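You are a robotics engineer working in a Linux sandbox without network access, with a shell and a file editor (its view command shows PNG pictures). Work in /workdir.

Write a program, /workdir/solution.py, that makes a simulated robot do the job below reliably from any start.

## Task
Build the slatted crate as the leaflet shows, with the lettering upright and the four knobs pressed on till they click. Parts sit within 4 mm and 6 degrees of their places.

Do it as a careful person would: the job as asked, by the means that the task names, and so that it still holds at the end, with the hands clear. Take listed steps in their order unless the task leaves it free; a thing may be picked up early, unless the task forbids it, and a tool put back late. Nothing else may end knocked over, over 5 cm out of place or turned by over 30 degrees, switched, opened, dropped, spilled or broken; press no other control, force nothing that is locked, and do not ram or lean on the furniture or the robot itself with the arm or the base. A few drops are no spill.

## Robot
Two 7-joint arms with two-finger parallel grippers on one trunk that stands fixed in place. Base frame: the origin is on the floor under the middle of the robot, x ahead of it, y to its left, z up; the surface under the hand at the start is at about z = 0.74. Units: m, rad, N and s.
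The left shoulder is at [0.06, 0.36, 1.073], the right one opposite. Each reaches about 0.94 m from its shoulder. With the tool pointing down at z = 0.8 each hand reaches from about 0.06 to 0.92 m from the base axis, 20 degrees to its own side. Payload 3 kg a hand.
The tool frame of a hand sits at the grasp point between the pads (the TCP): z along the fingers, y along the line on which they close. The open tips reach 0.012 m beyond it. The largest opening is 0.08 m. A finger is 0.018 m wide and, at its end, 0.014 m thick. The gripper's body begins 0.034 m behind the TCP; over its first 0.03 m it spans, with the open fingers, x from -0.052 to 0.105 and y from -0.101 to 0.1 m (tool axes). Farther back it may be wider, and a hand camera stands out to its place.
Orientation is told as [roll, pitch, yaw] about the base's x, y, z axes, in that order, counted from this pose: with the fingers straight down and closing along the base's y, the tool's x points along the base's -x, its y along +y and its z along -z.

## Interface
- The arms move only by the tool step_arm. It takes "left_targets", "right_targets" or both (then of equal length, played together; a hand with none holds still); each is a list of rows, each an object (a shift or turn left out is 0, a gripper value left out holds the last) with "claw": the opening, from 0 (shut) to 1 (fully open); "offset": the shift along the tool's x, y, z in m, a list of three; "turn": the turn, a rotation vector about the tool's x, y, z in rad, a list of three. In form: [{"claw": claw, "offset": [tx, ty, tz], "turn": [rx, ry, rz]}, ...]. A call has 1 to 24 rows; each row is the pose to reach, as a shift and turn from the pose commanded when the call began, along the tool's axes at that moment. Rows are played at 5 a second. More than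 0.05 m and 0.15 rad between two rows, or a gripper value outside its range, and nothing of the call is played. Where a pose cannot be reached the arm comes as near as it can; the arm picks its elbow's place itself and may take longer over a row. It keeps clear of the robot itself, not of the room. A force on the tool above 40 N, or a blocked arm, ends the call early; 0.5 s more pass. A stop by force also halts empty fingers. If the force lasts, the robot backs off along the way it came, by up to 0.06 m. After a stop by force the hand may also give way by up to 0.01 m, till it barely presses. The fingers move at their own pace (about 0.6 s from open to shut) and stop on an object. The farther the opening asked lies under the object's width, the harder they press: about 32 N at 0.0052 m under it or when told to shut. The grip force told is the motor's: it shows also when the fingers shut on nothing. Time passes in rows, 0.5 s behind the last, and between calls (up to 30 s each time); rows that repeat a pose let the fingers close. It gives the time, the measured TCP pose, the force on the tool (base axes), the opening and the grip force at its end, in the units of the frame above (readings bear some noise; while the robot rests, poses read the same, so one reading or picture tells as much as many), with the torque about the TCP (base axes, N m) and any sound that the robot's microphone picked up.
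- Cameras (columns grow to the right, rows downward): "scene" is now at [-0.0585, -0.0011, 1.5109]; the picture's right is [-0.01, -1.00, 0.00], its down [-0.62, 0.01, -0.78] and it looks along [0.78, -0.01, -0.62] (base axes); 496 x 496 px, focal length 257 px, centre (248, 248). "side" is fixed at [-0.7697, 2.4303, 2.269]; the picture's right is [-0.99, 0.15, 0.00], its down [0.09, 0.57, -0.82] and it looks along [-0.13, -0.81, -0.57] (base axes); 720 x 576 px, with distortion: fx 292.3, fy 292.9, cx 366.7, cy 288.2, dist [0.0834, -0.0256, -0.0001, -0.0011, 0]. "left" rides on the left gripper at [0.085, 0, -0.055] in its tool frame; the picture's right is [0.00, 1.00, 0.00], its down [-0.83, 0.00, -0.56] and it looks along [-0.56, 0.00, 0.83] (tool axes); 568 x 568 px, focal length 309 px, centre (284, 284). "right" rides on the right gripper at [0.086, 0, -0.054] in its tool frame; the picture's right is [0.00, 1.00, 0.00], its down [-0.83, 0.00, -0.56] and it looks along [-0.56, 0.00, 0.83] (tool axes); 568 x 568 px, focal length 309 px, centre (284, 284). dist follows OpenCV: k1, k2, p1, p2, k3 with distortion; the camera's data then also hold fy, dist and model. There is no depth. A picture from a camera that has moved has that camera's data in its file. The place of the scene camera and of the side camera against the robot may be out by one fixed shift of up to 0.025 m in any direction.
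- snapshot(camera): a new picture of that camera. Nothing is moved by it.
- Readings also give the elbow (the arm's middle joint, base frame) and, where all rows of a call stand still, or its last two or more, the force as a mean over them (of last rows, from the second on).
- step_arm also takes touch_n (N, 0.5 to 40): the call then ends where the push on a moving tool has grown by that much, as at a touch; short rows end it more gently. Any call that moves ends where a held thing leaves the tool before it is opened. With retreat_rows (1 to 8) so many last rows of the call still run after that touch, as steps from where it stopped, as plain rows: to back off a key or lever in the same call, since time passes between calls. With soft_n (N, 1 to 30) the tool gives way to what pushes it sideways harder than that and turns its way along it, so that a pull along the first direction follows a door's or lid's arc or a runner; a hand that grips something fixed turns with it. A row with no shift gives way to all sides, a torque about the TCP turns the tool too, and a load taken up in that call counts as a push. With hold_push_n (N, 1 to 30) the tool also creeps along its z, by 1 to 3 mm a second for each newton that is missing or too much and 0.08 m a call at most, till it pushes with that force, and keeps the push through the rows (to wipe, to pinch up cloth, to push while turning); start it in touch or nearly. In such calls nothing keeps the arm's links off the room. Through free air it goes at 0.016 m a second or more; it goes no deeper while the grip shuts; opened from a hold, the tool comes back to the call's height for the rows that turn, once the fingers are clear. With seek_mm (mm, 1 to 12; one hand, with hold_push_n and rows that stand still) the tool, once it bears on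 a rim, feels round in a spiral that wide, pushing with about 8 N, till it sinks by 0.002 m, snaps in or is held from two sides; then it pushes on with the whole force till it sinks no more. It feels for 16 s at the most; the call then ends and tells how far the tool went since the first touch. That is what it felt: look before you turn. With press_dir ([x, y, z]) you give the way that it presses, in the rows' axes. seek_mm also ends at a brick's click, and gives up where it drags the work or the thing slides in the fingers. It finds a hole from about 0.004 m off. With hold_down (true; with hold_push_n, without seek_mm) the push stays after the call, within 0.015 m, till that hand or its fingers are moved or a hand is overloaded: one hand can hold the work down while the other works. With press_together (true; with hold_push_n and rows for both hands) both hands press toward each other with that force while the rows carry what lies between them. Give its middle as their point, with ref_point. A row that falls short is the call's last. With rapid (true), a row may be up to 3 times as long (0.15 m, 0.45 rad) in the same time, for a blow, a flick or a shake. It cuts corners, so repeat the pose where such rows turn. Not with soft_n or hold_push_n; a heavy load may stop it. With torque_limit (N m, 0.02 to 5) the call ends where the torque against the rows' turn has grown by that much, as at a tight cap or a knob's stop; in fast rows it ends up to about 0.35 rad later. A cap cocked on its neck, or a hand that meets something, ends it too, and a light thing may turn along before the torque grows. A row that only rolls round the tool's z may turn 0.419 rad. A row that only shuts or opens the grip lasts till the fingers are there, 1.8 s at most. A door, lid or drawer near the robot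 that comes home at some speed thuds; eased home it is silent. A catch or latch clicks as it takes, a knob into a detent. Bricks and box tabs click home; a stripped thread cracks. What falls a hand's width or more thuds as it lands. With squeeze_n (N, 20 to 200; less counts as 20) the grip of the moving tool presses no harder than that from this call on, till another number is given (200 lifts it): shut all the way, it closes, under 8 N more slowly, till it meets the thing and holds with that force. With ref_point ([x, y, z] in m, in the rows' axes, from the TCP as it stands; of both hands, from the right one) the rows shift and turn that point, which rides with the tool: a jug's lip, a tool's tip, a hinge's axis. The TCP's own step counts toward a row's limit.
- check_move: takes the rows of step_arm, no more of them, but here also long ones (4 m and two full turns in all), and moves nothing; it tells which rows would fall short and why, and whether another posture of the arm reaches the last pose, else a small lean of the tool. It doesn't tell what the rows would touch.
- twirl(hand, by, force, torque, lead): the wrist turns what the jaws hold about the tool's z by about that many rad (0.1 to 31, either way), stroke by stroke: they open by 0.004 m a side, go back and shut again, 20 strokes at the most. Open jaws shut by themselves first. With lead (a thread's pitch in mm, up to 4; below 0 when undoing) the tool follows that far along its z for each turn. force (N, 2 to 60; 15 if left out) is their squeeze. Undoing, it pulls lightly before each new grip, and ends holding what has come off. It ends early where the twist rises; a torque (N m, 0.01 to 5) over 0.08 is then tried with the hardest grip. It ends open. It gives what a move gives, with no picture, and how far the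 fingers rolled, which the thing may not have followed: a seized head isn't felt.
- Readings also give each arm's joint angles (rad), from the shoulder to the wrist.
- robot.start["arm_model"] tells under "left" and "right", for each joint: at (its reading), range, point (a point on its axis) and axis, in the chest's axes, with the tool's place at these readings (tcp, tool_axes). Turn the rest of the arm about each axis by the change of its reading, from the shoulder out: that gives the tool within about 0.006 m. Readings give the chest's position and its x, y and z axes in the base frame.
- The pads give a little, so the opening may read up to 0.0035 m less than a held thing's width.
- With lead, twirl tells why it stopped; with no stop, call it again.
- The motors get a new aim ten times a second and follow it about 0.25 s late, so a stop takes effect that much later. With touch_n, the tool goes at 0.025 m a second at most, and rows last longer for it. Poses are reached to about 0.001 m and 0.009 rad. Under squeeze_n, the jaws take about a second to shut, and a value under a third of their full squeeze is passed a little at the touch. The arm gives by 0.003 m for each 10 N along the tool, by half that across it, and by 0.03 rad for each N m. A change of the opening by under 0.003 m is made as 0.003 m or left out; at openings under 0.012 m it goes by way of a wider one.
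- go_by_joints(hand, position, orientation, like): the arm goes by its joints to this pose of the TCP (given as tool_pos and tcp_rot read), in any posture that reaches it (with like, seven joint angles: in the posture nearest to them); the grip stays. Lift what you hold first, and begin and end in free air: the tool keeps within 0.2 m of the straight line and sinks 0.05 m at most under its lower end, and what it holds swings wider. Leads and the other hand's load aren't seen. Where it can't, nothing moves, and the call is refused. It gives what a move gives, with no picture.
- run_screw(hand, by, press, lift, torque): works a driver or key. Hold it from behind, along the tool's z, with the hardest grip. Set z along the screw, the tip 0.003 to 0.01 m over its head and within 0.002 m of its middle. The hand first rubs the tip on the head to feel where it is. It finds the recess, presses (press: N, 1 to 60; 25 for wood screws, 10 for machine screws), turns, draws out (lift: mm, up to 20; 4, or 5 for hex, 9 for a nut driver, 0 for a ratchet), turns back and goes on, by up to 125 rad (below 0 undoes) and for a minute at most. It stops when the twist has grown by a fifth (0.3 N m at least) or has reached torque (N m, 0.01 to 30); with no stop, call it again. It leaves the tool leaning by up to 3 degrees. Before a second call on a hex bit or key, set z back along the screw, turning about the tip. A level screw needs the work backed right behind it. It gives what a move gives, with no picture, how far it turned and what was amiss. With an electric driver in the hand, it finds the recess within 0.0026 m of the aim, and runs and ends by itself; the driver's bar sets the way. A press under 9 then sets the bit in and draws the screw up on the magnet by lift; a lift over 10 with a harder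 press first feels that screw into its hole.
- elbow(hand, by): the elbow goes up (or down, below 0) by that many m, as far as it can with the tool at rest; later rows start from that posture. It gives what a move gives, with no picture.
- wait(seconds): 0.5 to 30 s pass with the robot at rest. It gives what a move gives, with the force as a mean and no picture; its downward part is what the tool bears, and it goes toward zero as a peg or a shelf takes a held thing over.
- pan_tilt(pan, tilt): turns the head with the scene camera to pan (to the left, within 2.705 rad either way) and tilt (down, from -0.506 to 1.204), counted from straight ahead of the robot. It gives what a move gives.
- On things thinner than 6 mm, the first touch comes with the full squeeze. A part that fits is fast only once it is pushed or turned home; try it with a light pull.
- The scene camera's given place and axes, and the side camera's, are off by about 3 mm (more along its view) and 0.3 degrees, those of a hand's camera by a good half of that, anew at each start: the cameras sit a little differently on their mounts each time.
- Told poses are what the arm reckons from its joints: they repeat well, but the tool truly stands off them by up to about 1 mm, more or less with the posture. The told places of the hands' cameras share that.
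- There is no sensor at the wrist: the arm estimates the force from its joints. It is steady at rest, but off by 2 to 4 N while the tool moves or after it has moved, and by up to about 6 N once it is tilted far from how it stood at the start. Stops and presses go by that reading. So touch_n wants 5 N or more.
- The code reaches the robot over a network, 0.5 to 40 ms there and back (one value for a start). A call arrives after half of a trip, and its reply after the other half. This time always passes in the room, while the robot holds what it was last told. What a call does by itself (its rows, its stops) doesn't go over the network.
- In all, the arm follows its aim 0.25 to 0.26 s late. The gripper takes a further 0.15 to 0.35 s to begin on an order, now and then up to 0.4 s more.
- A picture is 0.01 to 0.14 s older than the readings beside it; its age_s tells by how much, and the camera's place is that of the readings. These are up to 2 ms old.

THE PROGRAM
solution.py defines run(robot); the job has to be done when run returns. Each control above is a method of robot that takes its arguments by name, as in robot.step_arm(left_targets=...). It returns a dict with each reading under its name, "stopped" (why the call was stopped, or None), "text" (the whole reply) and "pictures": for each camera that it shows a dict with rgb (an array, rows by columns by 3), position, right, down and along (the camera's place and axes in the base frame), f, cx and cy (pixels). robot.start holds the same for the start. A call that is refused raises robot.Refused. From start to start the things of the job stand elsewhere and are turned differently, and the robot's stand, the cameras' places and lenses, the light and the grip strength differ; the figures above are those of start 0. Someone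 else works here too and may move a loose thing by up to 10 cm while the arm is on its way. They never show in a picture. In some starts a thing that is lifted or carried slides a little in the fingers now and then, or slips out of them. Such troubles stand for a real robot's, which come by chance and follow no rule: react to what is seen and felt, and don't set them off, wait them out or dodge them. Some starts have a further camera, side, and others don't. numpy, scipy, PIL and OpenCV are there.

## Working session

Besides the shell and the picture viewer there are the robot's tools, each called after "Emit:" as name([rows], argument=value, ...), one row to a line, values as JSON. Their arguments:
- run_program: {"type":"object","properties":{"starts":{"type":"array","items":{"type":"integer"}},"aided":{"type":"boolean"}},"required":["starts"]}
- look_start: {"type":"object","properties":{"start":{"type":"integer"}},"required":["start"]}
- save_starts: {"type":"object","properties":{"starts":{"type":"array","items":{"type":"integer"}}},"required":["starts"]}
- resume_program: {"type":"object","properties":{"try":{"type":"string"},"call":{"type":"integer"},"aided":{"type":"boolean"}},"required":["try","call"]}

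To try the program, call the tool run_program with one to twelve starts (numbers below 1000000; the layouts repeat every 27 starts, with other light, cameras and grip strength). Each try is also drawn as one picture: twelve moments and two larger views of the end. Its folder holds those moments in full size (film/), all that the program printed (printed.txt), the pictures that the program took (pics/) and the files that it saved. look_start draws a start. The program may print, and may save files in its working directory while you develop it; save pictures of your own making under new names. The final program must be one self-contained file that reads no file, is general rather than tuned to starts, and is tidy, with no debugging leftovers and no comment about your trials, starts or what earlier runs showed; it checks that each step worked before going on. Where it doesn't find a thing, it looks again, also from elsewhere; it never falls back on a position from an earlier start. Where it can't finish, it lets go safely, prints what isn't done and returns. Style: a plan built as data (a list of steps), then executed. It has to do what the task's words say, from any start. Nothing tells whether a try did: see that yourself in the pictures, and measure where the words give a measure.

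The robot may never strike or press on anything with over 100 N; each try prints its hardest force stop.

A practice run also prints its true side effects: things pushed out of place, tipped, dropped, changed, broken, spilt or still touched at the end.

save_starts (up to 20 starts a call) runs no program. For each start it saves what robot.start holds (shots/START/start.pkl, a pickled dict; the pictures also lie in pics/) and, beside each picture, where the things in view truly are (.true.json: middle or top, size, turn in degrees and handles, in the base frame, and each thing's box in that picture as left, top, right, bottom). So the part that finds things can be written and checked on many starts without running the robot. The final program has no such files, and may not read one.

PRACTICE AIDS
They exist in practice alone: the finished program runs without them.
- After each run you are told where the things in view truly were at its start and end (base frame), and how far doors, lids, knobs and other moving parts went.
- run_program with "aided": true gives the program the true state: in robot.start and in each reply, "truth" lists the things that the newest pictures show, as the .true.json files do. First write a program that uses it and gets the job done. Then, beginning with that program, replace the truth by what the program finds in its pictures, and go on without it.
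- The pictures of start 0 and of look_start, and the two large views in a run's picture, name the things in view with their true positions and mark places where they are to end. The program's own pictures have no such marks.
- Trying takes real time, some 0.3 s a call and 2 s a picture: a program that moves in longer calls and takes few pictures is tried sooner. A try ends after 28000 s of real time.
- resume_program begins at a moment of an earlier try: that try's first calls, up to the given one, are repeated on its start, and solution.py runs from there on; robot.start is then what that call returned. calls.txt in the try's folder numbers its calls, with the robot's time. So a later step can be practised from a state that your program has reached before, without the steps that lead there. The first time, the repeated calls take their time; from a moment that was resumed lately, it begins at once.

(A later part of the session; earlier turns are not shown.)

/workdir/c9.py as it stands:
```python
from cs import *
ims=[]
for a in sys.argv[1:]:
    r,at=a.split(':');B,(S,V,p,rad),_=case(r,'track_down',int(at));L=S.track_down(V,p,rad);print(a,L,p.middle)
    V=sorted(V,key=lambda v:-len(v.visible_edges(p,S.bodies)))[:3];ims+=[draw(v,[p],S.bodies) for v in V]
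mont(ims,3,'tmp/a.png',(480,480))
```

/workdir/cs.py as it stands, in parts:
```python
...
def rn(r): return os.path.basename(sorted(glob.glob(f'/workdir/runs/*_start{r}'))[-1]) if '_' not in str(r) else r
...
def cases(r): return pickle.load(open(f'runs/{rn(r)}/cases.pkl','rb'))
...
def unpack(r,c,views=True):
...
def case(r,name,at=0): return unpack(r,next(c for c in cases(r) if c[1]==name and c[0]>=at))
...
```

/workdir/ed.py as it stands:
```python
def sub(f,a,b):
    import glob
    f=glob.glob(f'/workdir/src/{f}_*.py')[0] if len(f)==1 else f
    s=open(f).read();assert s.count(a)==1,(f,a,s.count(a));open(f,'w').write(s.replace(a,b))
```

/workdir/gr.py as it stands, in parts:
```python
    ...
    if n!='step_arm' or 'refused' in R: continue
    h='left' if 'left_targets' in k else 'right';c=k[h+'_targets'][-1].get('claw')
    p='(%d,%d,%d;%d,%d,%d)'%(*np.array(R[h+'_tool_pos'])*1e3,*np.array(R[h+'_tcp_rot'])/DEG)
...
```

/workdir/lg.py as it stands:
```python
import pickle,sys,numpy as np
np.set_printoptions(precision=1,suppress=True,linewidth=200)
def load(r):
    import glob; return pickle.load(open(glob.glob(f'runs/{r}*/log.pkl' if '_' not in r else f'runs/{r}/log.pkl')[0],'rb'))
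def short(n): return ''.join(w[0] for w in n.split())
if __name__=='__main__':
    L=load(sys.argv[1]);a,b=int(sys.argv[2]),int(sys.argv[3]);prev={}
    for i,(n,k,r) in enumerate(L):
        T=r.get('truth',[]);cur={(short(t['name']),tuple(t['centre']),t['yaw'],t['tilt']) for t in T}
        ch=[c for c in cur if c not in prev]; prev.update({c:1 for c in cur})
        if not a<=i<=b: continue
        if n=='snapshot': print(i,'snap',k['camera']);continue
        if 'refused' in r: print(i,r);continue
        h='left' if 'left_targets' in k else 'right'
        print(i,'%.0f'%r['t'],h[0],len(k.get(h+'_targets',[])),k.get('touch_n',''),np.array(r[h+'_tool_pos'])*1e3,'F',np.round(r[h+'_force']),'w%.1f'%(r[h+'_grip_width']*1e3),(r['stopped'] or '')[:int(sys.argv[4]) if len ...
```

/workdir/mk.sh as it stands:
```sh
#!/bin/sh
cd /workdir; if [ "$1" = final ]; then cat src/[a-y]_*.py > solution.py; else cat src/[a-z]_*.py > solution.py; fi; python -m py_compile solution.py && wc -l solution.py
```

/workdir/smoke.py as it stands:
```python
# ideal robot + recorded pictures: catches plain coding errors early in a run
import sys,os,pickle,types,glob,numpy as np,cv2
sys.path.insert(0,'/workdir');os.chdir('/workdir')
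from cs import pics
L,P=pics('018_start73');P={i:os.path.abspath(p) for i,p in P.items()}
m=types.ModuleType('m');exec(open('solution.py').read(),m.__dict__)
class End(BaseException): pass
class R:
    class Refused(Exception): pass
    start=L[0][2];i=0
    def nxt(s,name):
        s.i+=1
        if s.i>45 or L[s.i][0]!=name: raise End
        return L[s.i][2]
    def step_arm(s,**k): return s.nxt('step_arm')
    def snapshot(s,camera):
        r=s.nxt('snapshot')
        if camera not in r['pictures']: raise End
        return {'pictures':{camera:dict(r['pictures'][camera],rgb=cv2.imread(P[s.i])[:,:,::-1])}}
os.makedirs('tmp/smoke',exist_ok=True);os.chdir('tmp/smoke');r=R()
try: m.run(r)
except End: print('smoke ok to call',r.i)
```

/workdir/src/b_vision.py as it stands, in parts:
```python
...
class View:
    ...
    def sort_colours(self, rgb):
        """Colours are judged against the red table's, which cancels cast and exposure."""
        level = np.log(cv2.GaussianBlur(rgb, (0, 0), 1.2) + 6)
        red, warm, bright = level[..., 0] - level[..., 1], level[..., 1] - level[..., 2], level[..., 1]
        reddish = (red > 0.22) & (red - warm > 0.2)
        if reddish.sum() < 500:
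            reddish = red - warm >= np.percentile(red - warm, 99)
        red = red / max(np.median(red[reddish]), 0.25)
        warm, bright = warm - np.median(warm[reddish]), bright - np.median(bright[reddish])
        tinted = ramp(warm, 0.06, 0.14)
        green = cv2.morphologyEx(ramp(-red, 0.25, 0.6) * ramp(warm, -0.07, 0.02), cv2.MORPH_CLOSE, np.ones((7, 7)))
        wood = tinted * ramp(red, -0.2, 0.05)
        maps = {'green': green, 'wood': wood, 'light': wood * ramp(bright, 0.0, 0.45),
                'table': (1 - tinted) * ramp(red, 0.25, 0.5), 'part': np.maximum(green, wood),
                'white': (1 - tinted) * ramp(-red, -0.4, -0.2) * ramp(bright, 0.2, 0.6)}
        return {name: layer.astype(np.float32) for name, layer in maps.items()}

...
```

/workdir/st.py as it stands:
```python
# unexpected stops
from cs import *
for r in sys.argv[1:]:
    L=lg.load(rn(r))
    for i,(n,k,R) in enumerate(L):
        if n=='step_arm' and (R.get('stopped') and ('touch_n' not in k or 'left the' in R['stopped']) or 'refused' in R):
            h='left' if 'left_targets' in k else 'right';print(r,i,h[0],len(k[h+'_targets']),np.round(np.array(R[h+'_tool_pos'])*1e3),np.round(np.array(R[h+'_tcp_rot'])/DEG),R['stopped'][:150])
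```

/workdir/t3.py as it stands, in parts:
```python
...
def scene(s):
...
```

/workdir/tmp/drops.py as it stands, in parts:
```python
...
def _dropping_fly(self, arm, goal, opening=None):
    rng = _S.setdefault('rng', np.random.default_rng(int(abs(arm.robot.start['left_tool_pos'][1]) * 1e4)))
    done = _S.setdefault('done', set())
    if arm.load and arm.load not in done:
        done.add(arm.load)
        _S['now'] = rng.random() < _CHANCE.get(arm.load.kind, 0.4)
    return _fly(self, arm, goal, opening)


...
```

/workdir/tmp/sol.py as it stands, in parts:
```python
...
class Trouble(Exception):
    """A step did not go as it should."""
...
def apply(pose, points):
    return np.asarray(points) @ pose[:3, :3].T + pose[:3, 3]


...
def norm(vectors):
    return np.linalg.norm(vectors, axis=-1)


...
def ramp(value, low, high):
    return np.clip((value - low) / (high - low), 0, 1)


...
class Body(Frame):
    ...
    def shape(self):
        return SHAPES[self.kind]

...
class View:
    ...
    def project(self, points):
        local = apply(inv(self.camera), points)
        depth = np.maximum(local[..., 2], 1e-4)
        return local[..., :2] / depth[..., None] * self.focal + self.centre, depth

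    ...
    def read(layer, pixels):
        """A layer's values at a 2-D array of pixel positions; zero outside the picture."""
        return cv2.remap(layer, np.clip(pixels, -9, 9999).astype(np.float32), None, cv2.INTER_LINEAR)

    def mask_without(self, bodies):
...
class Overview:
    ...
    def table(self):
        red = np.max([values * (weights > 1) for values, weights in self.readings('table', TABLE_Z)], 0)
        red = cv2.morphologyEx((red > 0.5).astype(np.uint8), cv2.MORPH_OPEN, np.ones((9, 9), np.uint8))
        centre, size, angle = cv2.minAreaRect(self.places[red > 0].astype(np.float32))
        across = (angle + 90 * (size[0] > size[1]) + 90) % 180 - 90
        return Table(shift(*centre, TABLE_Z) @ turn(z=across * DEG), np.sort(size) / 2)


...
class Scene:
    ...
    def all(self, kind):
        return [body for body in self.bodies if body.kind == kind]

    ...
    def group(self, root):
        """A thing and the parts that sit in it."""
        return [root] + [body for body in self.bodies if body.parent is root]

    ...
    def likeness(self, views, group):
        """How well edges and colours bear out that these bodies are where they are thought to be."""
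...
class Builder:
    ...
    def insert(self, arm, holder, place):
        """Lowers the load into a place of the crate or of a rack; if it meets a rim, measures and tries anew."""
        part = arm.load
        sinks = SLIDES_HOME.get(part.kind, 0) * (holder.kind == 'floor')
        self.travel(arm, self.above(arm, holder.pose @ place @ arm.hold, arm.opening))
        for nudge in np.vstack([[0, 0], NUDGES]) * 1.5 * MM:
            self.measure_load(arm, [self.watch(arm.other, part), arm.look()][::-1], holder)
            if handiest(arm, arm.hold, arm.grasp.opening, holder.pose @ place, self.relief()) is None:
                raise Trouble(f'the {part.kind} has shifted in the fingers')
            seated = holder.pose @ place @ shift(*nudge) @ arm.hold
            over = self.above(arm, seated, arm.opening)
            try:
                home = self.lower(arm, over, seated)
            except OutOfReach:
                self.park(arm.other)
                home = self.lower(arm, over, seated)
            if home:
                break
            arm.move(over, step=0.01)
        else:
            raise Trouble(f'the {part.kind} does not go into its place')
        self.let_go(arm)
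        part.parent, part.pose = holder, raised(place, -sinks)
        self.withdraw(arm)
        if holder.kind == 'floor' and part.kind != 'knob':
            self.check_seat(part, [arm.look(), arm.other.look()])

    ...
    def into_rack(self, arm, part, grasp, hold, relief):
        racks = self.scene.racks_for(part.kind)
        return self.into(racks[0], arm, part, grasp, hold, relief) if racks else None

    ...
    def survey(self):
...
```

```bash
cd /workdir; for s in 3 6 7; do python c3.py $s; python st.py $s | grep -v "left the"; done; ls runs/024_start7/film | tr '\n' ' '
```

```text
18:make_room! r^k(710,-62,750) 24:>(596,-203 0°)! 40:track=0.85 | 40:P1 r^ 46:>f! 61:track=0.91 | 61:P1 r^p(583,-48,753 90°) >p r^ >f | 109:P2 r^ 116:>f! 132:track=0.90 | 132:P2 r^p(689,-265,764 90°) >p r^ >f | 165:P3 r^ >f | 183:P4 r^ 190:>f! 206:track=0.90 | 206:P4 r^p(830,27,794 41°) >p r^ >f | 239:LPS1 l^ >f | 257:LPS2 l^ >f | 275:SPS1 l^ >f | 304:SPS2 l^ 311:>f! 327:track=0.96 | 327:SPS2 l^sps(767,200,761) >f | 344:LGS1 l^ >f | 362:LGS2 l^ 369:>f! 384:track=0.87 | 384:LGS2 l^lgs(650,230,742 89°) 390:HO >f | 415:SGS1 l^ >f | 432:SGS2 l^ >f | 459:B1 r^b(653,-189,745) >f | 476:B2 r^b(719,-211,745) 483:>f! 499:track=0.93 | 499:B2 r^b(662,-139,745) >f | 516:K1 r^k(611,-423,750) >f | 532:K2 r^k(566,-247,750) >f | 548:K3 r^k(857,-217,750) 555:>f! 574:track=0.89 | 574:K3 r^k(722,-88,750 179°) 581:>(646,-203 179°) r^k(646,-203,749 179°) 593:>(646,-253 106°) r^k(646,-253,752 90°) 606:>(646,-253 16°) r^k(646,-253,750) >f | 627:K4 r^k(712,-205,750 179°) 635:>(696,-228 105°) r^k(696,-228,752 90°) 647:>(696,-228 16°) r^k(696,-228,750) >f 668:finish 
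| 18:P1 r^ 34:>f! 51:track=0.89 | 51:P1 l^p(696,-19,776 90°) >p r^ >f | 100:P2 r^ >f | 117:P3 r^ >f r^ 142:rpushk(910,-238,750)-48+28 | 153:P4 >p r^ >f | 179:LPS1 l^ >f | 197:LPS2 l^ 204:>f! 221:track=0.92 | 221:LPS2 l^lps(571,227,774) >f | 238:SPS1 l^ 255:>f! 272:track=0.93 | 272:SPS1 l^sps(739,185,761) >f | 289:SPS2 l^ >f | 308:LGS1 l^ >f | 325:LGS2 l^ 332:>f! 350:track=0.80 | 350:LGS2 l^lgs(618,216,803 15°) >f | 366:SGS1 l^ >f | 383:SGS2 l^ >f | 400:B1 r^b(632,-403,745) 407:>f! 424:track=0.72 | 424:B1 r^b(665,-181,768) >f | 440:B2 r^b(901,-384,746) 447:>(798,-375 0°) r^b(798,-375,746) >f | 469:K1 r^k(724,-439,750) >f | 485:K2 r^k(643,-275,750) 493:>f! 511:track=0.84 | 511:K2 r^k(644,-208,750) >f | 527:K3 r^k(864,-210,750) >f | 544:K4 544:make_way=0.00 544:make_way=0.00 544:make_way=0.00 544:make_way=1.00 r^k(800,-76,751 92°) 563:>(798,-275 89°) r^k(798,-275,752 89°) 575:>(823,-375 15°) r^k(823,-375,750) >f 597:finish 
18:make_room! r^b(675,-224,745) 24:>(623,-349 0°)! 40:track=0.91 40:make_room! r^k(549,32,750) 46:>(623,-349 0°)! 62:track=0.85 r^b(672,-225,745) 68:>(623,-399 0°) | 74:P1 r^ >f | 114:P2 r^ >f | 131:P3 r^ >f | 148:P4 r^ >f | 167:LPS1 167:l^! 187:track=0.94 | 187:LPS1 l^lps(598,345,772) 194:>f! 210:track=0.88 | 210:LPS1 l^lps(651,79,766 90°) 216:HO >f | 239:LPS2 l^ >f | 257:SPS1 l^ 274:>f! 289:track=0.94 | 289:SPS1 289:ldrawsps(661,143,743 89°)+3+15! 299:conf sps(665,158,743 89°)=0.00 312:track=0.95 | 312:SPS1 312:lpushsps(668,169,743 89°)+46-10 l^sps(716,158,743 90°) 328:HO 338:>(823,-349 0°) r^sps(823,-349,762) >f | 362:SPS2 l^ >f | 380:LGS1 l^ 387:>f! 404:track=0.90 | 404:LGS1 l^lgs(693,205,742 90°) 410:HO >l l^ >f | 449:LGS2 l^ >f | 466:SGS1 l^ >f | 484:SGS2 l^ >f | 501:B1 r^b(623,-399,746) >f | 518:B2 r^b(561,-410,745) 525:>f! 541:track=0.64 559:track=0.78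 572:track=0.56 | 572:B2 r^b(575,-222,745) 580:>(623,-349 0°) r^b(623,-349,746) >f | 602:K1 602:r^k(607,-262,749)! 605:conf k(607,-262,749)=0.00 618:track=0.89 | 618:K1 r^k(587,-296,749) >f | 633:K2 r^k(701,-348,750) >f | 650:K3 650:r^k(578,-183,750)! 653:conf k(578,-183,750)=0.00 667:track=0.78 | 667:K3 r^k(908,-271,750) 673:>f! 689:track=0.87 | 689:K3 r^k(870,-211,749) >f | 704:K4 704:make_way=0.00 704:make_way=0.00 704:make_way=0.00 704:make_way=1.00 r^k(573,-160,750) >f 734:finish 
00_0s.png 01_72s.png 02_123s.png 03_193s.png 04_270s.png 05_377s.png 06_526s.png 07_746s.png 08_1029s.png 09_1207s.png 10_1416s.png 11_1663s.png 
```

```bash
cd /workdir && python c9.py 7:541 && python lg.py 024_start7 526 545 | grep -o " cb\[.*" | tail -3; python c3.py 7 572 580
```

```text
7:541 0.6421852904700358 [ 0.6 -0.2  0.7]
 cb[576, -222, 746]-32/0 cb[617, -127, 859]178/0 pk[574, -160, 750]-59/0
572:track=0.56 | 572:B2 r^b(575,-222,745) 580:>(623,-349 0°) 
```

View /workdir/tmp/a.png

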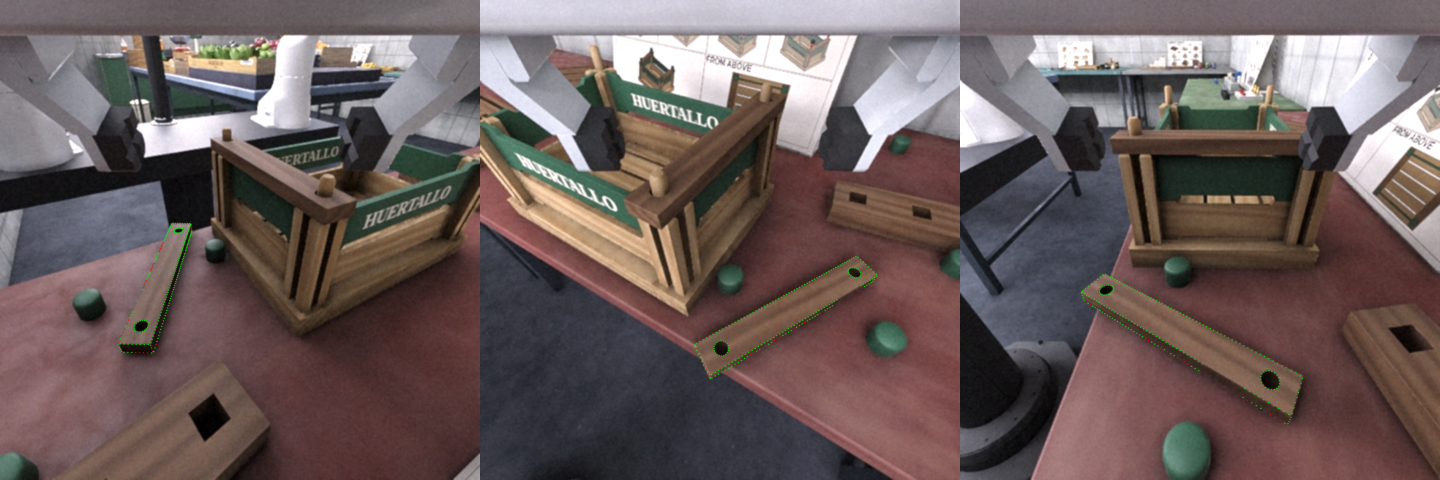

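```bash
cd /workdir && cat > c14.py <<'E'
from cs import *
seen=set()
for d in sorted(glob.glob('runs/0[12]*'))[::-1]:
    r=os.path.basename(d);s=r.split('start')[1]
    if s in seen or not os.path.exists(d+'/cases.pkl'): continue
    try:
        B,_,_=unpack(r,next(c for c in cases(r) if c[1]=='make_room'),False);_,(S,V,*_),_=case(r,'locate',0)
    except Exception as e: continue
    seen.add(s);S=B.scene;o=[]
    for cam in (V[:4],V[4:]):
        W=[];T=[];Rr=[];LW=[]
        for v in cam:
            lv=np.log(cv2.GaussianBlur(v.image,(0,0),1)+6);red=lv[...,0]-lv[...,1];warm=lv[...,1]-lv[...,2];m=(red>.22)&(red-warm>.2);warm=warm-np.median(warm[m]);Rr.append(np.median(red[m]))
            for b in S.all('bar')+[S.floor]:
                px=v.project(apply(b.world,b.shape.core*.7))[0][None];ok=v.read(v.clear,px)[0]>.9;(W if b.kind=='bar' else LW).extend(v.read(warm,px)[0][ok])
            P=apply(S.table.pose,np.c_[np.random.uniform(-1,1,(3000,2))*(S.table.half-.02),np.zeros(3000)]);px=v.project(P)[0][None];ok=v.read(cv2.erode(v.clear*v.mask_without(S.bodies),np.ones((9,9))),px)[0]>.9;T+=list(v.read(warm,px)[0][ok])
        o.append('r%.2f t95 %.3f f%.2f'%(np.mean(Rr),np.quantile(T,.95),np.median(LW)))
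    print(s,*o,'bar %.2f/%.2f'%(np.quantile(W,.25),np.median(W)),len(S.all('bar')),len(S.all('knob')),sep=' | ')
E
python c14.py
```

```text
7 | r0.36 t95 0.022 f0.20 | r0.39 t95 0.032 f0.21 | bar 0.15/0.17 | 2 | 4
6 | r0.34 t95 0.026 f0.22 | r0.33 t95 0.029 f0.21 | bar 0.16/0.17 | 2 | 4
3 | r0.40 t95 0.030 f0.19 | r0.39 t95 0.021 f0.18 | bar 0.13/0.17 | 2 | 4
8 | r0.35 t95 0.039 f0.19 | r0.36 t95 0.044 f0.19 | bar 0.14/0.15 | 2 | 4
5 | r0.32 t95 0.025 f0.20 | r0.30 t95 0.029 f0.21 | bar 0.15/0.17 | 2 | 4
4 | r0.34 t95 0.024 f0.21 | r0.33 t95 0.024 f0.20 | bar 0.14/0.16 | 2 | 4
94 | r0.36 t95 0.023 f0.20 | r0.31 t95 0.028 f0.22 | bar 0.13/0.16 | 2 | 4
84 | r0.34 t95 0.025 f0.21 | r0.33 t95 0.030 f0.20 | bar 0.14/0.17 | 2 | 4
83 | r0.34 t95 0.028 f0.20 | r0.33 t95 0.024 f0.19 | bar 0.14/0.17 | 2 | 4
81 | r0.35 t95 0.024 f0.21 | r0.34 t95 0.024 f0.23 | bar 0.14/0.16 | 2 | 4
82 | r0.31 t95 0.027 f0.20 | r0.36 t95 0.027 f0.20 | bar 0.15/0.18 | 2 | 4
101 | r0.40 t95 0.022 f0.20 | r0.37 t95 0.024 f0.21 | bar 0.16/0.18 | 2 | 4
74 | r0.39 t95 0.023 f0.20 | r0.34 t95 0.024 f0.20 | bar 0.16/0.17 | 2 | 4
73 | r0.34 t95 0.024 f0.21 | r0.28 t95 0.025 f0.20 | bar 0.14/0.18 | 2 | 4
72 | r0.32 t95 0.024 f0.20 | r0.35 t95 0.025 f0.19 | bar 0.17/0.19 | 2 | 4
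67 | r0.37 t95 0.030 f0.21 | r0.34 t95 0.030 f0.20 | bar 0.08/0.15 | 2 | 4
50 | r0.34 t95 0.027 f0.20 | r0.31 t95 0.024 f0.19 | bar 0.15/0.17 | 2 | 4
51 | r0.40 t95 0.037 f0.21 | r0.37 t95 0.035 f0.21 | bar 0.13/0.16 | 2 | 4
46 | r0.30 t95 0.027 f0.22 | r0.31 t95 0.024 f0.22 | bar 0.15/0.18 | 2 | 4
45 | r0.37 t95 0.027 f0.20 | r0.34 t95 0.026 f0.21 | bar 0.16/0.18 | 2 | 4
47 | r0.31 t95 0.020 f0.21 | r0.32 t95 0.030 f0.22 | bar 0.16/0.18 | 2 | 4
40 | r0.39 t95 0.032 f0.22 | r0.32 t95 0.028 f0.20 | bar 0.07/0.15 | 2 | 4
32 | r0.38 t95 0.029 f0.21 | r0.32 t95 0.027 f0.21 | bar 0.12/0.16 | 2 | 4
```

```bash
cd /workdir && tail -5 runs/024_start7/calls.txt | cut -c1-200; ls runs/024_start7; python - <<'E'
from cs import *
for r in ('3','6','7','4','81','94','82','101'):
    L=lg.load(rn(r));print(r,[(l[2]['heard'],l[1].get('touch_n'),round(l[2]['left_tool_pos' if 'left_targets' in l[1] else 'right_tool_pos'][2]*1e3)) for l in L if l[2].get('heard') and 'thud' not in l[2]['heard']])
from ed import sub
sub('src/b_vision.py','tinted = ramp(warm, 0.06, 0.14)','tinted = ramp(warm, 0.05, 0.12)')
sub('f','''        else:
            raise Trouble(f'the {part.kind} does not go into its place')''','''        else:
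            arm.grasp = arm.grasp._replace(cost=np.inf)
            raise Trouble(f'the {part.kind} does not go into its place as it is held')''')
sub('f',"relief) if racks else None","relief) if racks and grasp.cost < np.inf else None")
E
cat > c15.py <<'E'
# survey again on recorded pictures
from cs import *
for r in sys.argv[1:]:
    B0,_,_=unpack(r,next(c for c in cases(r) if c[1]=='make_room'),False);B,(S,V,*_),_=case(r,'locate',0)
    B.look_around=lambda:V;t=time.time();B.survey();o=[]
    for b in B0.scene.bodies:
        if b.parent: continue
        c=min(B.scene.all(b.kind),key=lambda c:norm(c.middle-b.middle));e=norm(c.middle-b.middle)*1e3;L=B.scene.likeness(V,B.scene.group(c)) if b.kind!='leaflet' else 1
        if e>1 or L<.62: o.append('%s %.1f L%.2f'%(b.kind,e,L))
    print(r,len(B.scene.bodies),*o,'t%d'%(time.time()-t),flush=True)
E
sh mk.sh; python load.py; for s in "7 6 3 8 5 4 94 84 83 81 82" "101 74 73 72 67 50 51 46 45 47 40 32"; do KEEP=1 OMP_NUM_THREADS=1 python c15.py $s & done; wait
```

```text
732 1651.0 s step_arm
733 1653.0 s step_arm
734 1654.4 s step_arm
735 1657.5 s step_arm
736 1662.7 s step_arm
calls.txt
cases.pkl
film
film.png
log.pkl
pics
printed.txt
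solution.py
3 [('snap', 22, 881), ('snap', 22, 882), ('snap', 22, 881), ('snap', 22, 880)]
6 [('snap', 22, 879), ('snap', 22, 879), ('snap', 22, 879), ('snap', 22, 879)]
7 [('snap', 22, 879), ('snap', 22, 879), ('snap', 22, 884), ('snap', 22, 880)]
4 [('snap', 22, 879), ('snap', 22, 880), ('snap', 22, 879), ('snap', 22, 878)]
81 [('snap', 22, 879), ('snap', 22, 879), ('snap', 22, 879), ('snap', 22, 879)]
94 [('snap', 22, 879), ('snap', 22, 879), ('snap', 22, 879), ('snap', 22, 879)]
82 [('snap', 22, 879), ('snap', 22, 879), ('snap', 22, 884), ('snap', 22, 879)]
101 [('snap', 22, 879), ('snap', 22, 880), ('snap', 22, 879), ('snap', 22, 882)]
2430 solution.py
101 23 t30
7 23 t31
74 23 t30
6 23 t33
73 23 t28
3 23 t32
72 23 t30
8 23 t39
67 23 t31
5 23 t31
50 23 t29
4 23 t33
51 23 t33
94 23 t30
46 23 t28
84 23 t35
45 23 t28
47 23 t29
83 23 t37
40 23 t28
81 23 t29
32 23 t31
82 23 t28
```

```bash
cd /workdir && sh mk.sh && python smoke.py
```

```text
2430 solution.py
smoke ok to call 34
```

Emit:
run_program(starts=[90,91,93,96,103,106])

```text
start 90: the program ran to its end; ended at 974 s after 450 calls; force stops 0; side effects: none; picture: runs/025_start90/film.png
truly, at the start (base frame, m): slatted crate floor middle [0.707, 0.026, 0.752], turned -88.0 degrees; corner post middle [0.787, -0.156, 0.81], turned -91.0 degrees; corner post middle [0.785, -0.222, 0.81], turned -91.0 degrees; corner post middle [0.784, -0.288, 0.81], turned -91.0 degrees; corner post middle [0.782, -0.354, 0.81], turned -91.0 degrees; long plain slat middle [0.571, 0.337, 0.766], turned -105.0 degrees; long plain slat middle [0.608, 0.327, 0.766], turned -105.0 degrees; long green slat middle [0.644, 0.318, 0.766], turned -105.0 degrees; long green slat middle [0.681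, 0.308, 0.766], turned -105.0 degrees; short plain slat middle [0.802, 0.416, 0.766], turned -127.0 degrees; short plain slat middle [0.832, 0.393, 0.766], turned -127.0 degrees; short green slat middle [0.862, 0.37, 0.766], turned -127.0 degrees; short green slat middle [0.892, 0.347, 0.766], turned -127.0 degrees; carrying bar middle [0.623, -0.393, 0.746], turned -65.0 degrees; carrying bar middle [0.718, -0.227, 0.746], turned -92.0 degrees; post knob middle [0.566, 0.1, 0.75], turned 58.0 degrees
truly, at the end (base frame, m): slatted crate floor middle [0.638, -0.003, 0.752], turned -73.0 degrees; corner post middle [0.676, 0.122, 0.81], turned 16.0 degrees; corner post middle [0.599, -0.128, 0.81], turned -73.0 degrees; corner post middle [0.537, 0.08, 0.81], turned -73.0 degrees; corner post middle [0.739, -0.085, 0.81], turned -73.0 degrees; long plain slat middle [0.707, 0.018, 0.786], turned -73.0 degrees; long plain slat middle [0.568, -0.024, 0.786], turned -73.0 degrees; long green slat middle [0.568, -0.024, 0.83], turned -73.0 degrees; long green slat middle [0.708, 0.018, 0.83], turned -73.0 degrees; short plain slat middle [0.669, -0.106, 0.786], turned 17.0 degrees; short plain slat middle [0.606, 0.1, 0.786], turned -163.0 degrees; short green slat middle [0.607, 0.101, 0.83], turned -163.0 degrees; short green slat middle [0.67, -0.106, 0.83], turned -163.0 degrees; carrying bar middle [0.669, -0.106, 0.859], turned -164.0 degrees; carrying bar middle [0.606, 0.101, 0.859], turned -163.0 degrees; post knob middle [0.739, -0.085, 0.876], turned 47.0 degrees
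push far parts into the open: the knob did not go where it was pushed
The crate is built.

start 91: the program ran to its end; ended at 881 s after 446 calls; force stops 0; side effects: none; picture: runs/025_start91/film.png
truly, at the start (base frame, m): slatted crate floor middle [0.721, -0.004, 0.752], turned -110.0 degrees; corner post middle [0.834, -0.241, 0.81], turned -87.0 degrees; corner post middle [0.838, -0.307, 0.81], turned -87.0 degrees; corner post middle [0.841, -0.373, 0.81], turned -87.0 degrees; corner post middle [0.844, -0.439, 0.81], turned -87.0 degrees; long plain slat middle [0.621, 0.289, 0.766], turned -91.0 degrees; long plain slat middle [0.659, 0.288, 0.766], turned -91.0 degrees; long green slat middle [0.697, 0.287, 0.766], turned -91.0 degrees; long green slat middle [0.735, 0.286, 0.766], turned -91.0 degrees; short plain slat middle [0.783, 0.36, 0.766], turned -90.0 degrees; short plain slat middle [0.821, 0.36, 0.766], turned -90.0 degrees; short green slat middle [0.859, 0.36, 0.766], turned -90.0 degrees; short green slat middle [0.897, 0.36, 0.766], turned -90.0 degrees; carrying bar middle [0.64, -0.515, 0.746], turned -98.0 degrees; carrying bar middle [0.605, -0.311, 0.746], turned -88.0 degrees; post knob middle [0.685, -0.328, 0.75], turned -61.0 degrees
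truly, at the end (base frame, m): slatted crate floor middle [0.664, -0.003, 0.752], turned -88.0 degrees; corner post middle [0.594, -0.113, 0.81], turned -88.0 degrees; corner post middle [0.588, 0.103, 0.81], turned 2.0 degrees; corner post middle [0.74, -0.108, 0.81], turned 92.0 degrees; corner post middle [0.734, 0.108, 0.81], turned -88.0 degrees; long plain slat middle [0.737, 0.0, 0.786], turned -88.0 degrees; long plain slat middle [0.591, -0.005, 0.786], turned -88.0 degrees; long green slat middle [0.591, -0.005, 0.83], turned -88.0 degrees; long green slat middle [0.737, 0.0, 0.83], turned -88.0 degrees; short plain slat middle [0.668, -0.111, 0.786], turned -178.0 degrees; short plain slat middle [0.66, 0.105, 0.786], turned 2.0 degrees; short green slat middle [0.668, -0.111, 0.83], turned 2.0 degrees; short green slat middle [0.66, 0.105, 0.83], turned 2.0 degrees; carrying bar middle [0.667, -0.111, 0.859], turned -179.0 degrees; carrying bar middle [0.661, 0.106, 0.859], turned -178.0 degrees; post knob middle [0.594, -0.113, 0.876], turned -59.0 degrees
fit post 1: the post rack did not follow the hand
fit bar 1: the bar slipped out of the fingers
The crate is built.

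start 93: the program ran to its end; ended at 780 s after 375 calls; force stops 0; side effects: none; picture: runs/025_start93/film.png
truly, at the start (base frame, m): slatted crate floor middle [0.672, 0.015, 0.752], turned -92.0 degrees; corner post middle [0.733, -0.241, 0.81], turned -85.0 degrees; corner post middle [0.739, -0.307, 0.81], turned -85.0 degrees; corner post middle [0.745, -0.373, 0.81], turned -85.0 degrees; corner post middle [0.751, -0.439, 0.81], turned -85.0 degrees; long plain slat middle [0.572, 0.344, 0.766], turned -101.0 degrees; long plain slat middle [0.609, 0.337, 0.766], turned -101.0 degrees; long green slat middle [0.646, 0.33, 0.766], turned -101.0 degrees; long green slat middle [0.684, 0.323, 0.766], turned -101.0 degrees; short plain slat middle [0.803, 0.335, 0.766], turned -87.0 degrees; short plain slat middle [0.841, 0.337, 0.766], turned -87.0 degrees; short green slat middle [0.879, 0.339, 0.766], turned -87.0 degrees; short green slat middle [0.917, 0.341, 0.766], turned -87.0 degrees; carrying bar middle [0.524, -0.269, 0.746], turned 91.0 degrees; carrying bar middle [0.864, -0.375, 0.746], turned -96.0 degrees; post knob middle [0.643, -0.347, 0.75], turned 113.0 degrees
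truly, at the end (base frame, m): slatted crate floor middle [0.624, -0.003, 0.752], turned -85.0 degrees; corner post middle [0.706, -0.105, 0.81], turned -86.0 degrees; corner post middle [0.56, -0.116, 0.81], turned -86.0 degrees; corner post middle [0.543, 0.099, 0.81], turned -86.0 degrees; corner post middle [0.689, 0.111, 0.81], turned -85.0 degrees; long plain slat middle [0.552, -0.009, 0.786], turned -85.0 degrees; long plain slat middle [0.698, 0.003, 0.786], turned -85.0 degrees; long green slat middle [0.552, -0.008, 0.83], turned -86.0 degrees; long green slat middle [0.698, 0.004, 0.83], turned -85.0 degrees; short plain slat middle [0.633, -0.111, 0.786], turned 4.0 degrees; short plain slat middle [0.616, 0.105, 0.786], turned 4.0 degrees; short green slat middle [0.634, -0.11, 0.83], turned 4.0 degrees; short green slat middle [0.616, 0.105, 0.83], turned 5.0 degrees; carrying bar middle [0.633, -0.11, 0.859], turned 5.0 degrees; carrying bar middle [0.616, 0.105, 0.859], turned -175.0 degrees; post knob middle [0.56, -0.116, 0.876], turned -153.0 degrees
The crate is built.

start 96: the program ran to its end; ended at 785 s after 381 calls; force stops 1, the hardest at 54 N; side effects: none; picture: runs/025_start96/film.png
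truly, at the start (base frame, m): slatted crate floor middle [0.671, 0.091, 0.752], turned 166.0 degrees; corner post middle [0.796, -0.166, 0.81], turned -90.0 degrees; corner post middle [0.796, -0.232, 0.81], turned -90.0 degrees; corner post middle [0.796, -0.298, 0.81], turned -90.0 degrees; corner post middle [0.796, -0.364, 0.81], turned -90.0 degrees; long plain slat middle [0.578, 0.389, 0.766], turned -93.0 degrees; long plain slat middle [0.616, 0.386, 0.766], turned -93.0 degrees; long green slat middle [0.654, 0.384, 0.766], turned -93.0 degrees; long green slat middle [0.692, 0.382, 0.766], turned -93.0 degrees; short plain slat middle [0.825, 0.357, 0.766], turned -76.0 degrees; short plain slat middle [0.862, 0.366, 0.766], turned -76.0 degrees; short green slat middle [0.899, 0.375, 0.766], turned -76.0 degrees; short green slat middle [0.936, 0.384, 0.766], turned -76.0 degrees; carrying bar middle [0.554, -0.264, 0.746], turned -91.0 degrees; carrying bar middle [0.731, -0.345, 0.746], turned 92.0 degrees; post knob middle [0.719, -0.066, 0.75], turned 3.0 degrees
truly, at the end (base frame, m): slatted crate floor middle [0.643, 0.0, 0.752], turned 107.0 degrees; corner post middle [0.744, -0.082, 0.81], turned 17.0 degrees; corner post middle [0.682, 0.125, 0.81], turned -163.0 degrees; corner post middle [0.541, 0.083, 0.81], turned -73.0 degrees; corner post middle [0.604, -0.124, 0.81], turned 17.0 degrees; long plain slat middle [0.713, 0.022, 0.786], turned -73.0 degrees; long plain slat middle [0.573, -0.02, 0.786], turned -73.0 degrees; long green slat middle [0.573, -0.02, 0.83], turned -73.0 degrees; long green slat middle [0.713, 0.022, 0.83], turned -73.0 degrees; short plain slat middle [0.674, -0.103, 0.786], turned -163.0 degrees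; short plain slat middle [0.611, 0.104, 0.786], turned 16.0 degrees; short green slat middle [0.674, -0.103, 0.83], turned 17.0 degrees; short green slat middle [0.612, 0.104, 0.83], turned -163.0 degrees; carrying bar middle [0.674, -0.103, 0.859], turned -164.0 degrees; carrying bar middle [0.612, 0.104, 0.859], turned 17.0 degrees; post knob middle [0.604, -0.124, 0.876], turned -11.0 degrees
The crate is built.

start 103: the program ran to its end; ended at 891 s after 438 calls; force stops 1, the hardest at 43 N; side effects: none; picture: runs/025_start103/film.png
truly, at the start (base frame, m): slatted crate floor middle [0.706, 0.145, 0.752], turned 7.0 degrees; corner post middle [0.767, -0.153, 0.81], turned -89.0 degrees; corner post middle [0.769, -0.219, 0.81], turned -89.0 degrees; corner post middle [0.77, -0.285, 0.81], turned -89.0 degrees; corner post middle [0.772, -0.351, 0.81], turned -89.0 degrees; long plain slat middle [0.623, 0.405, 0.766], turned -104.0 degrees; long plain slat middle [0.66, 0.396, 0.766], turned -104.0 degrees; long green slat middle [0.696, 0.387, 0.766], turned -104.0 degrees; long green slat middle [0.733, 0.377, 0.766], turned -104.0 degrees; short plain slat middle [0.839, 0.364, 0.766], turned -91.0 degrees; short plain slat middle [0.876, 0.364, 0.766], turned -91.0 degrees; short green slat middle [0.914, 0.363, 0.766], turned -91.0 degrees; short green slat middle [0.952, 0.362, 0.766], turned -91.0 degrees; carrying bar middle [0.712, -0.142, 0.746], turned -90.0 degrees; carrying bar middle [0.65, -0.272, 0.746], turned -92.0 degrees; post knob middle [0.766, -0.02, 0.75], turned 44.0 degrees
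truly, at the end (base frame, m): slatted crate floor middle [0.662, 0.018, 0.752], turned 89.0 degrees; corner post middle [0.733, -0.092, 0.81], turned -1.0 degrees; corner post middle [0.587, -0.088, 0.81], turned -91.0 degrees; corner post middle [0.592, 0.128, 0.81], turned -91.0 degrees; corner post middle [0.738, 0.124, 0.81], turned -2.0 degrees; long plain slat middle [0.735, 0.016, 0.786], turned -91.0 degrees; long plain slat middle [0.59, 0.02, 0.786], turned -91.0 degrees; long green slat middle [0.59, 0.02, 0.83], turned -91.0 degrees; long green slat middle [0.736, 0.016, 0.83], turned -91.0 degrees; short plain slat middle [0.66, -0.09, 0.786], turned -1.0 degrees; short plain slat middle [0.665, 0.126, 0.786], turned -1.0 degrees; short green slat middle [0.661, -0.09, 0.83], turned -1.0 degrees; short green slat middle [0.665, 0.126, 0.83], turned -1.0 degrees; carrying bar middle [0.665, 0.126, 0.859], turned 179.0 degrees; carrying bar middle [0.66, -0.09, 0.859], turned 179.0 degrees; post knob middle [0.587, -0.088, 0.876], turned 74.0 degrees
fit bar 1: the bar slipped out of the fingers
The crate is built.

start 106: the program ran to its end; ended at 987 s after 464 calls; force stops 0; side effects: none; picture: runs/025_start106/film.png
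truly, at the start (base frame, m): slatted crate floor middle [0.669, -0.003, 0.752], turned -10.0 degrees; corner post middle [0.797, -0.197, 0.81], turned -93.0 degrees; corner post middle [0.794, -0.263, 0.81], turned -93.0 degrees; corner post middle [0.791, -0.329, 0.81], turned -93.0 degrees; corner post middle [0.788, -0.394, 0.81], turned -93.0 degrees; long plain slat middle [0.564, 0.327, 0.766], turned -81.0 degrees; long plain slat middle [0.601, 0.333, 0.766], turned -81.0 degrees; long green slat middle [0.639, 0.339, 0.766], turned -81.0 degrees; long green slat middle [0.676, 0.344, 0.766], turned -81.0 degrees; short plain slat middle [0.772, 0.41, 0.766], turned -100.0 degrees; short plain slat middle [0.809, 0.403, 0.766], turned -100.0 degrees; short green slat middle [0.847, 0.397, 0.766], turned -100.0 degrees; short green slat middle [0.884, 0.391, 0.766], turned -100.0 degrees; carrying bar middle [0.909, -0.305, 0.746], turned 104.0 degrees; carrying bar middle [0.681, -0.237, 0.746], turned -77.0 degrees; post knob middle [0.631, -0.381, 0.75], turned -50.0 degrees
truly, at the end (base frame, m): slatted crate floor middle [0.639, 0.009, 0.752], turned -3.0 degrees; corner post middle [0.743, -0.069, 0.81], turned -93.0 degrees; corner post middle [0.535, 0.087, 0.81], turned -93.0 degrees; corner post middle [0.528, -0.058, 0.81], turned -93.0 degrees; corner post middle [0.751, 0.077, 0.81], turned -93.0 degrees; long plain slat middle [0.636, -0.064, 0.786], turned -3.0 degrees; long plain slat middle [0.643, 0.082, 0.786], turned -3.0 degrees; long green slat middle [0.636, -0.064, 0.83], turned -3.0 degrees; long green slat middle [0.643, 0.082, 0.83], turned -3.0 degrees; short plain slat middle [0.747, 0.004, 0.786], turned -93.0 degrees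; short plain slat middle [0.531, 0.015, 0.786], turned 87.0 degrees; short green slat middle [0.747, 0.004, 0.83], turned -93.0 degrees; short green slat middle [0.531, 0.015, 0.83], turned -93.0 degrees; carrying bar middle [0.747, 0.004, 0.859], turned 87.0 degrees; carrying bar middle [0.532, 0.015, 0.859], turned -93.0 degrees; post knob middle [0.743, -0.069, 0.876], turned -21.0 degrees
fit long green slat 2: the long green slat does not go into its place as it is held
fit long green slat 2: the long green slat is not where it was
The crate is built.
```

```bash
cd /workdir && python st.py 96 103 106 91 90; ls; ls tries 2>/dev/null | tail -10
```

```text
103 323 r 18 [ 652. -224.  824.] [-0. -0. 64.] stopped in row 6 (right hand): the held thing left the tool; the commanded pose is now the measured one
91 296 r 18 [ 649. -173.  896.] [ 0.  0. 30.] stopped in row 13 (right hand): the held thing left the tool; the commanded pose is now the measured one
__pycache__
c1.py
c10.py
c11.py
c12.py
c13.py
c14.py
c15.py
c2.py
c3.py
c4.py
c5.py
c6.py
c7.py
c8.py
c9.py
cs.py
dbg.py
dr.py
dry.sh
dryd.sh
ed.py
gr.py
h.sh
lay.py
lg.py
load.py
mk.sh
mont.py
par.sh
pics
rp.py
runs
short.py
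shots
smoke.py
solution.py
src
st.py
start0
t1.py
t10.py
t11.py
t12.py
t2.py
t3.py
t4.py
t5.py
t6.py
t7.py
t8.py
t9.py
tmp
truths.py
xlib.py
```

```bash
cd /workdir && wc -l src/*.py && cat src/g_plan.py
```

```text
   357 src/a_geometry.py
   293 src/b_vision.py
   132 src/b_vision2.py
   225 src/c_scene.py
   150 src/d_arm.py
   568 src/e_planning.py
   579 src/f_skills.py
    43 src/g_plan.py
    83 src/z_debug.py
  2430 total


# ---------------------------------------------------------------- the plan

Step = namedtuple('Step', 'title action arguments', defaults=[()])
ATTEMPTS = 9


def make_plan():
    fitting = [Step(f'fit {kind} {number}', Builder.fit_part, (kind, number))
               for kind, places in PLACES.items() for number in range(1, len(places) + 1)]
    return [Step('find the parts', Builder.survey),
            Step('make room for the crate', Builder.make_room),
            fitting[0],
            Step('pull the crate within reach', Builder.pull_crate),
            *fitting[1:3],
            Step('push far parts into the open', Builder.poke_out),
            *fitting[3:],
            Step('put the racks back', Builder.put_racks_back),
            Step('take the hands away', Builder.finish)]


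def carry_out(builder, step):
    """Tells whether the step worked, at once or after recovering from troubles."""
    for attempt in range(ATTEMPTS):
        try:
            if attempt:
                builder.recover()
            step.action(builder, *step.arguments)
            return True
        except Trouble as trouble:
            print(f'{step.title}: {trouble}')
    return False


def run(robot):
    builder, plan = Builder(robot), make_plan()
    for index, step in enumerate(plan):
        if not carry_out(builder, step):
            builder.give_up()
            print('Not done:', ', '.join(step.title for step in plan[index:-1]))
            return
    print('The crate is built.')
```

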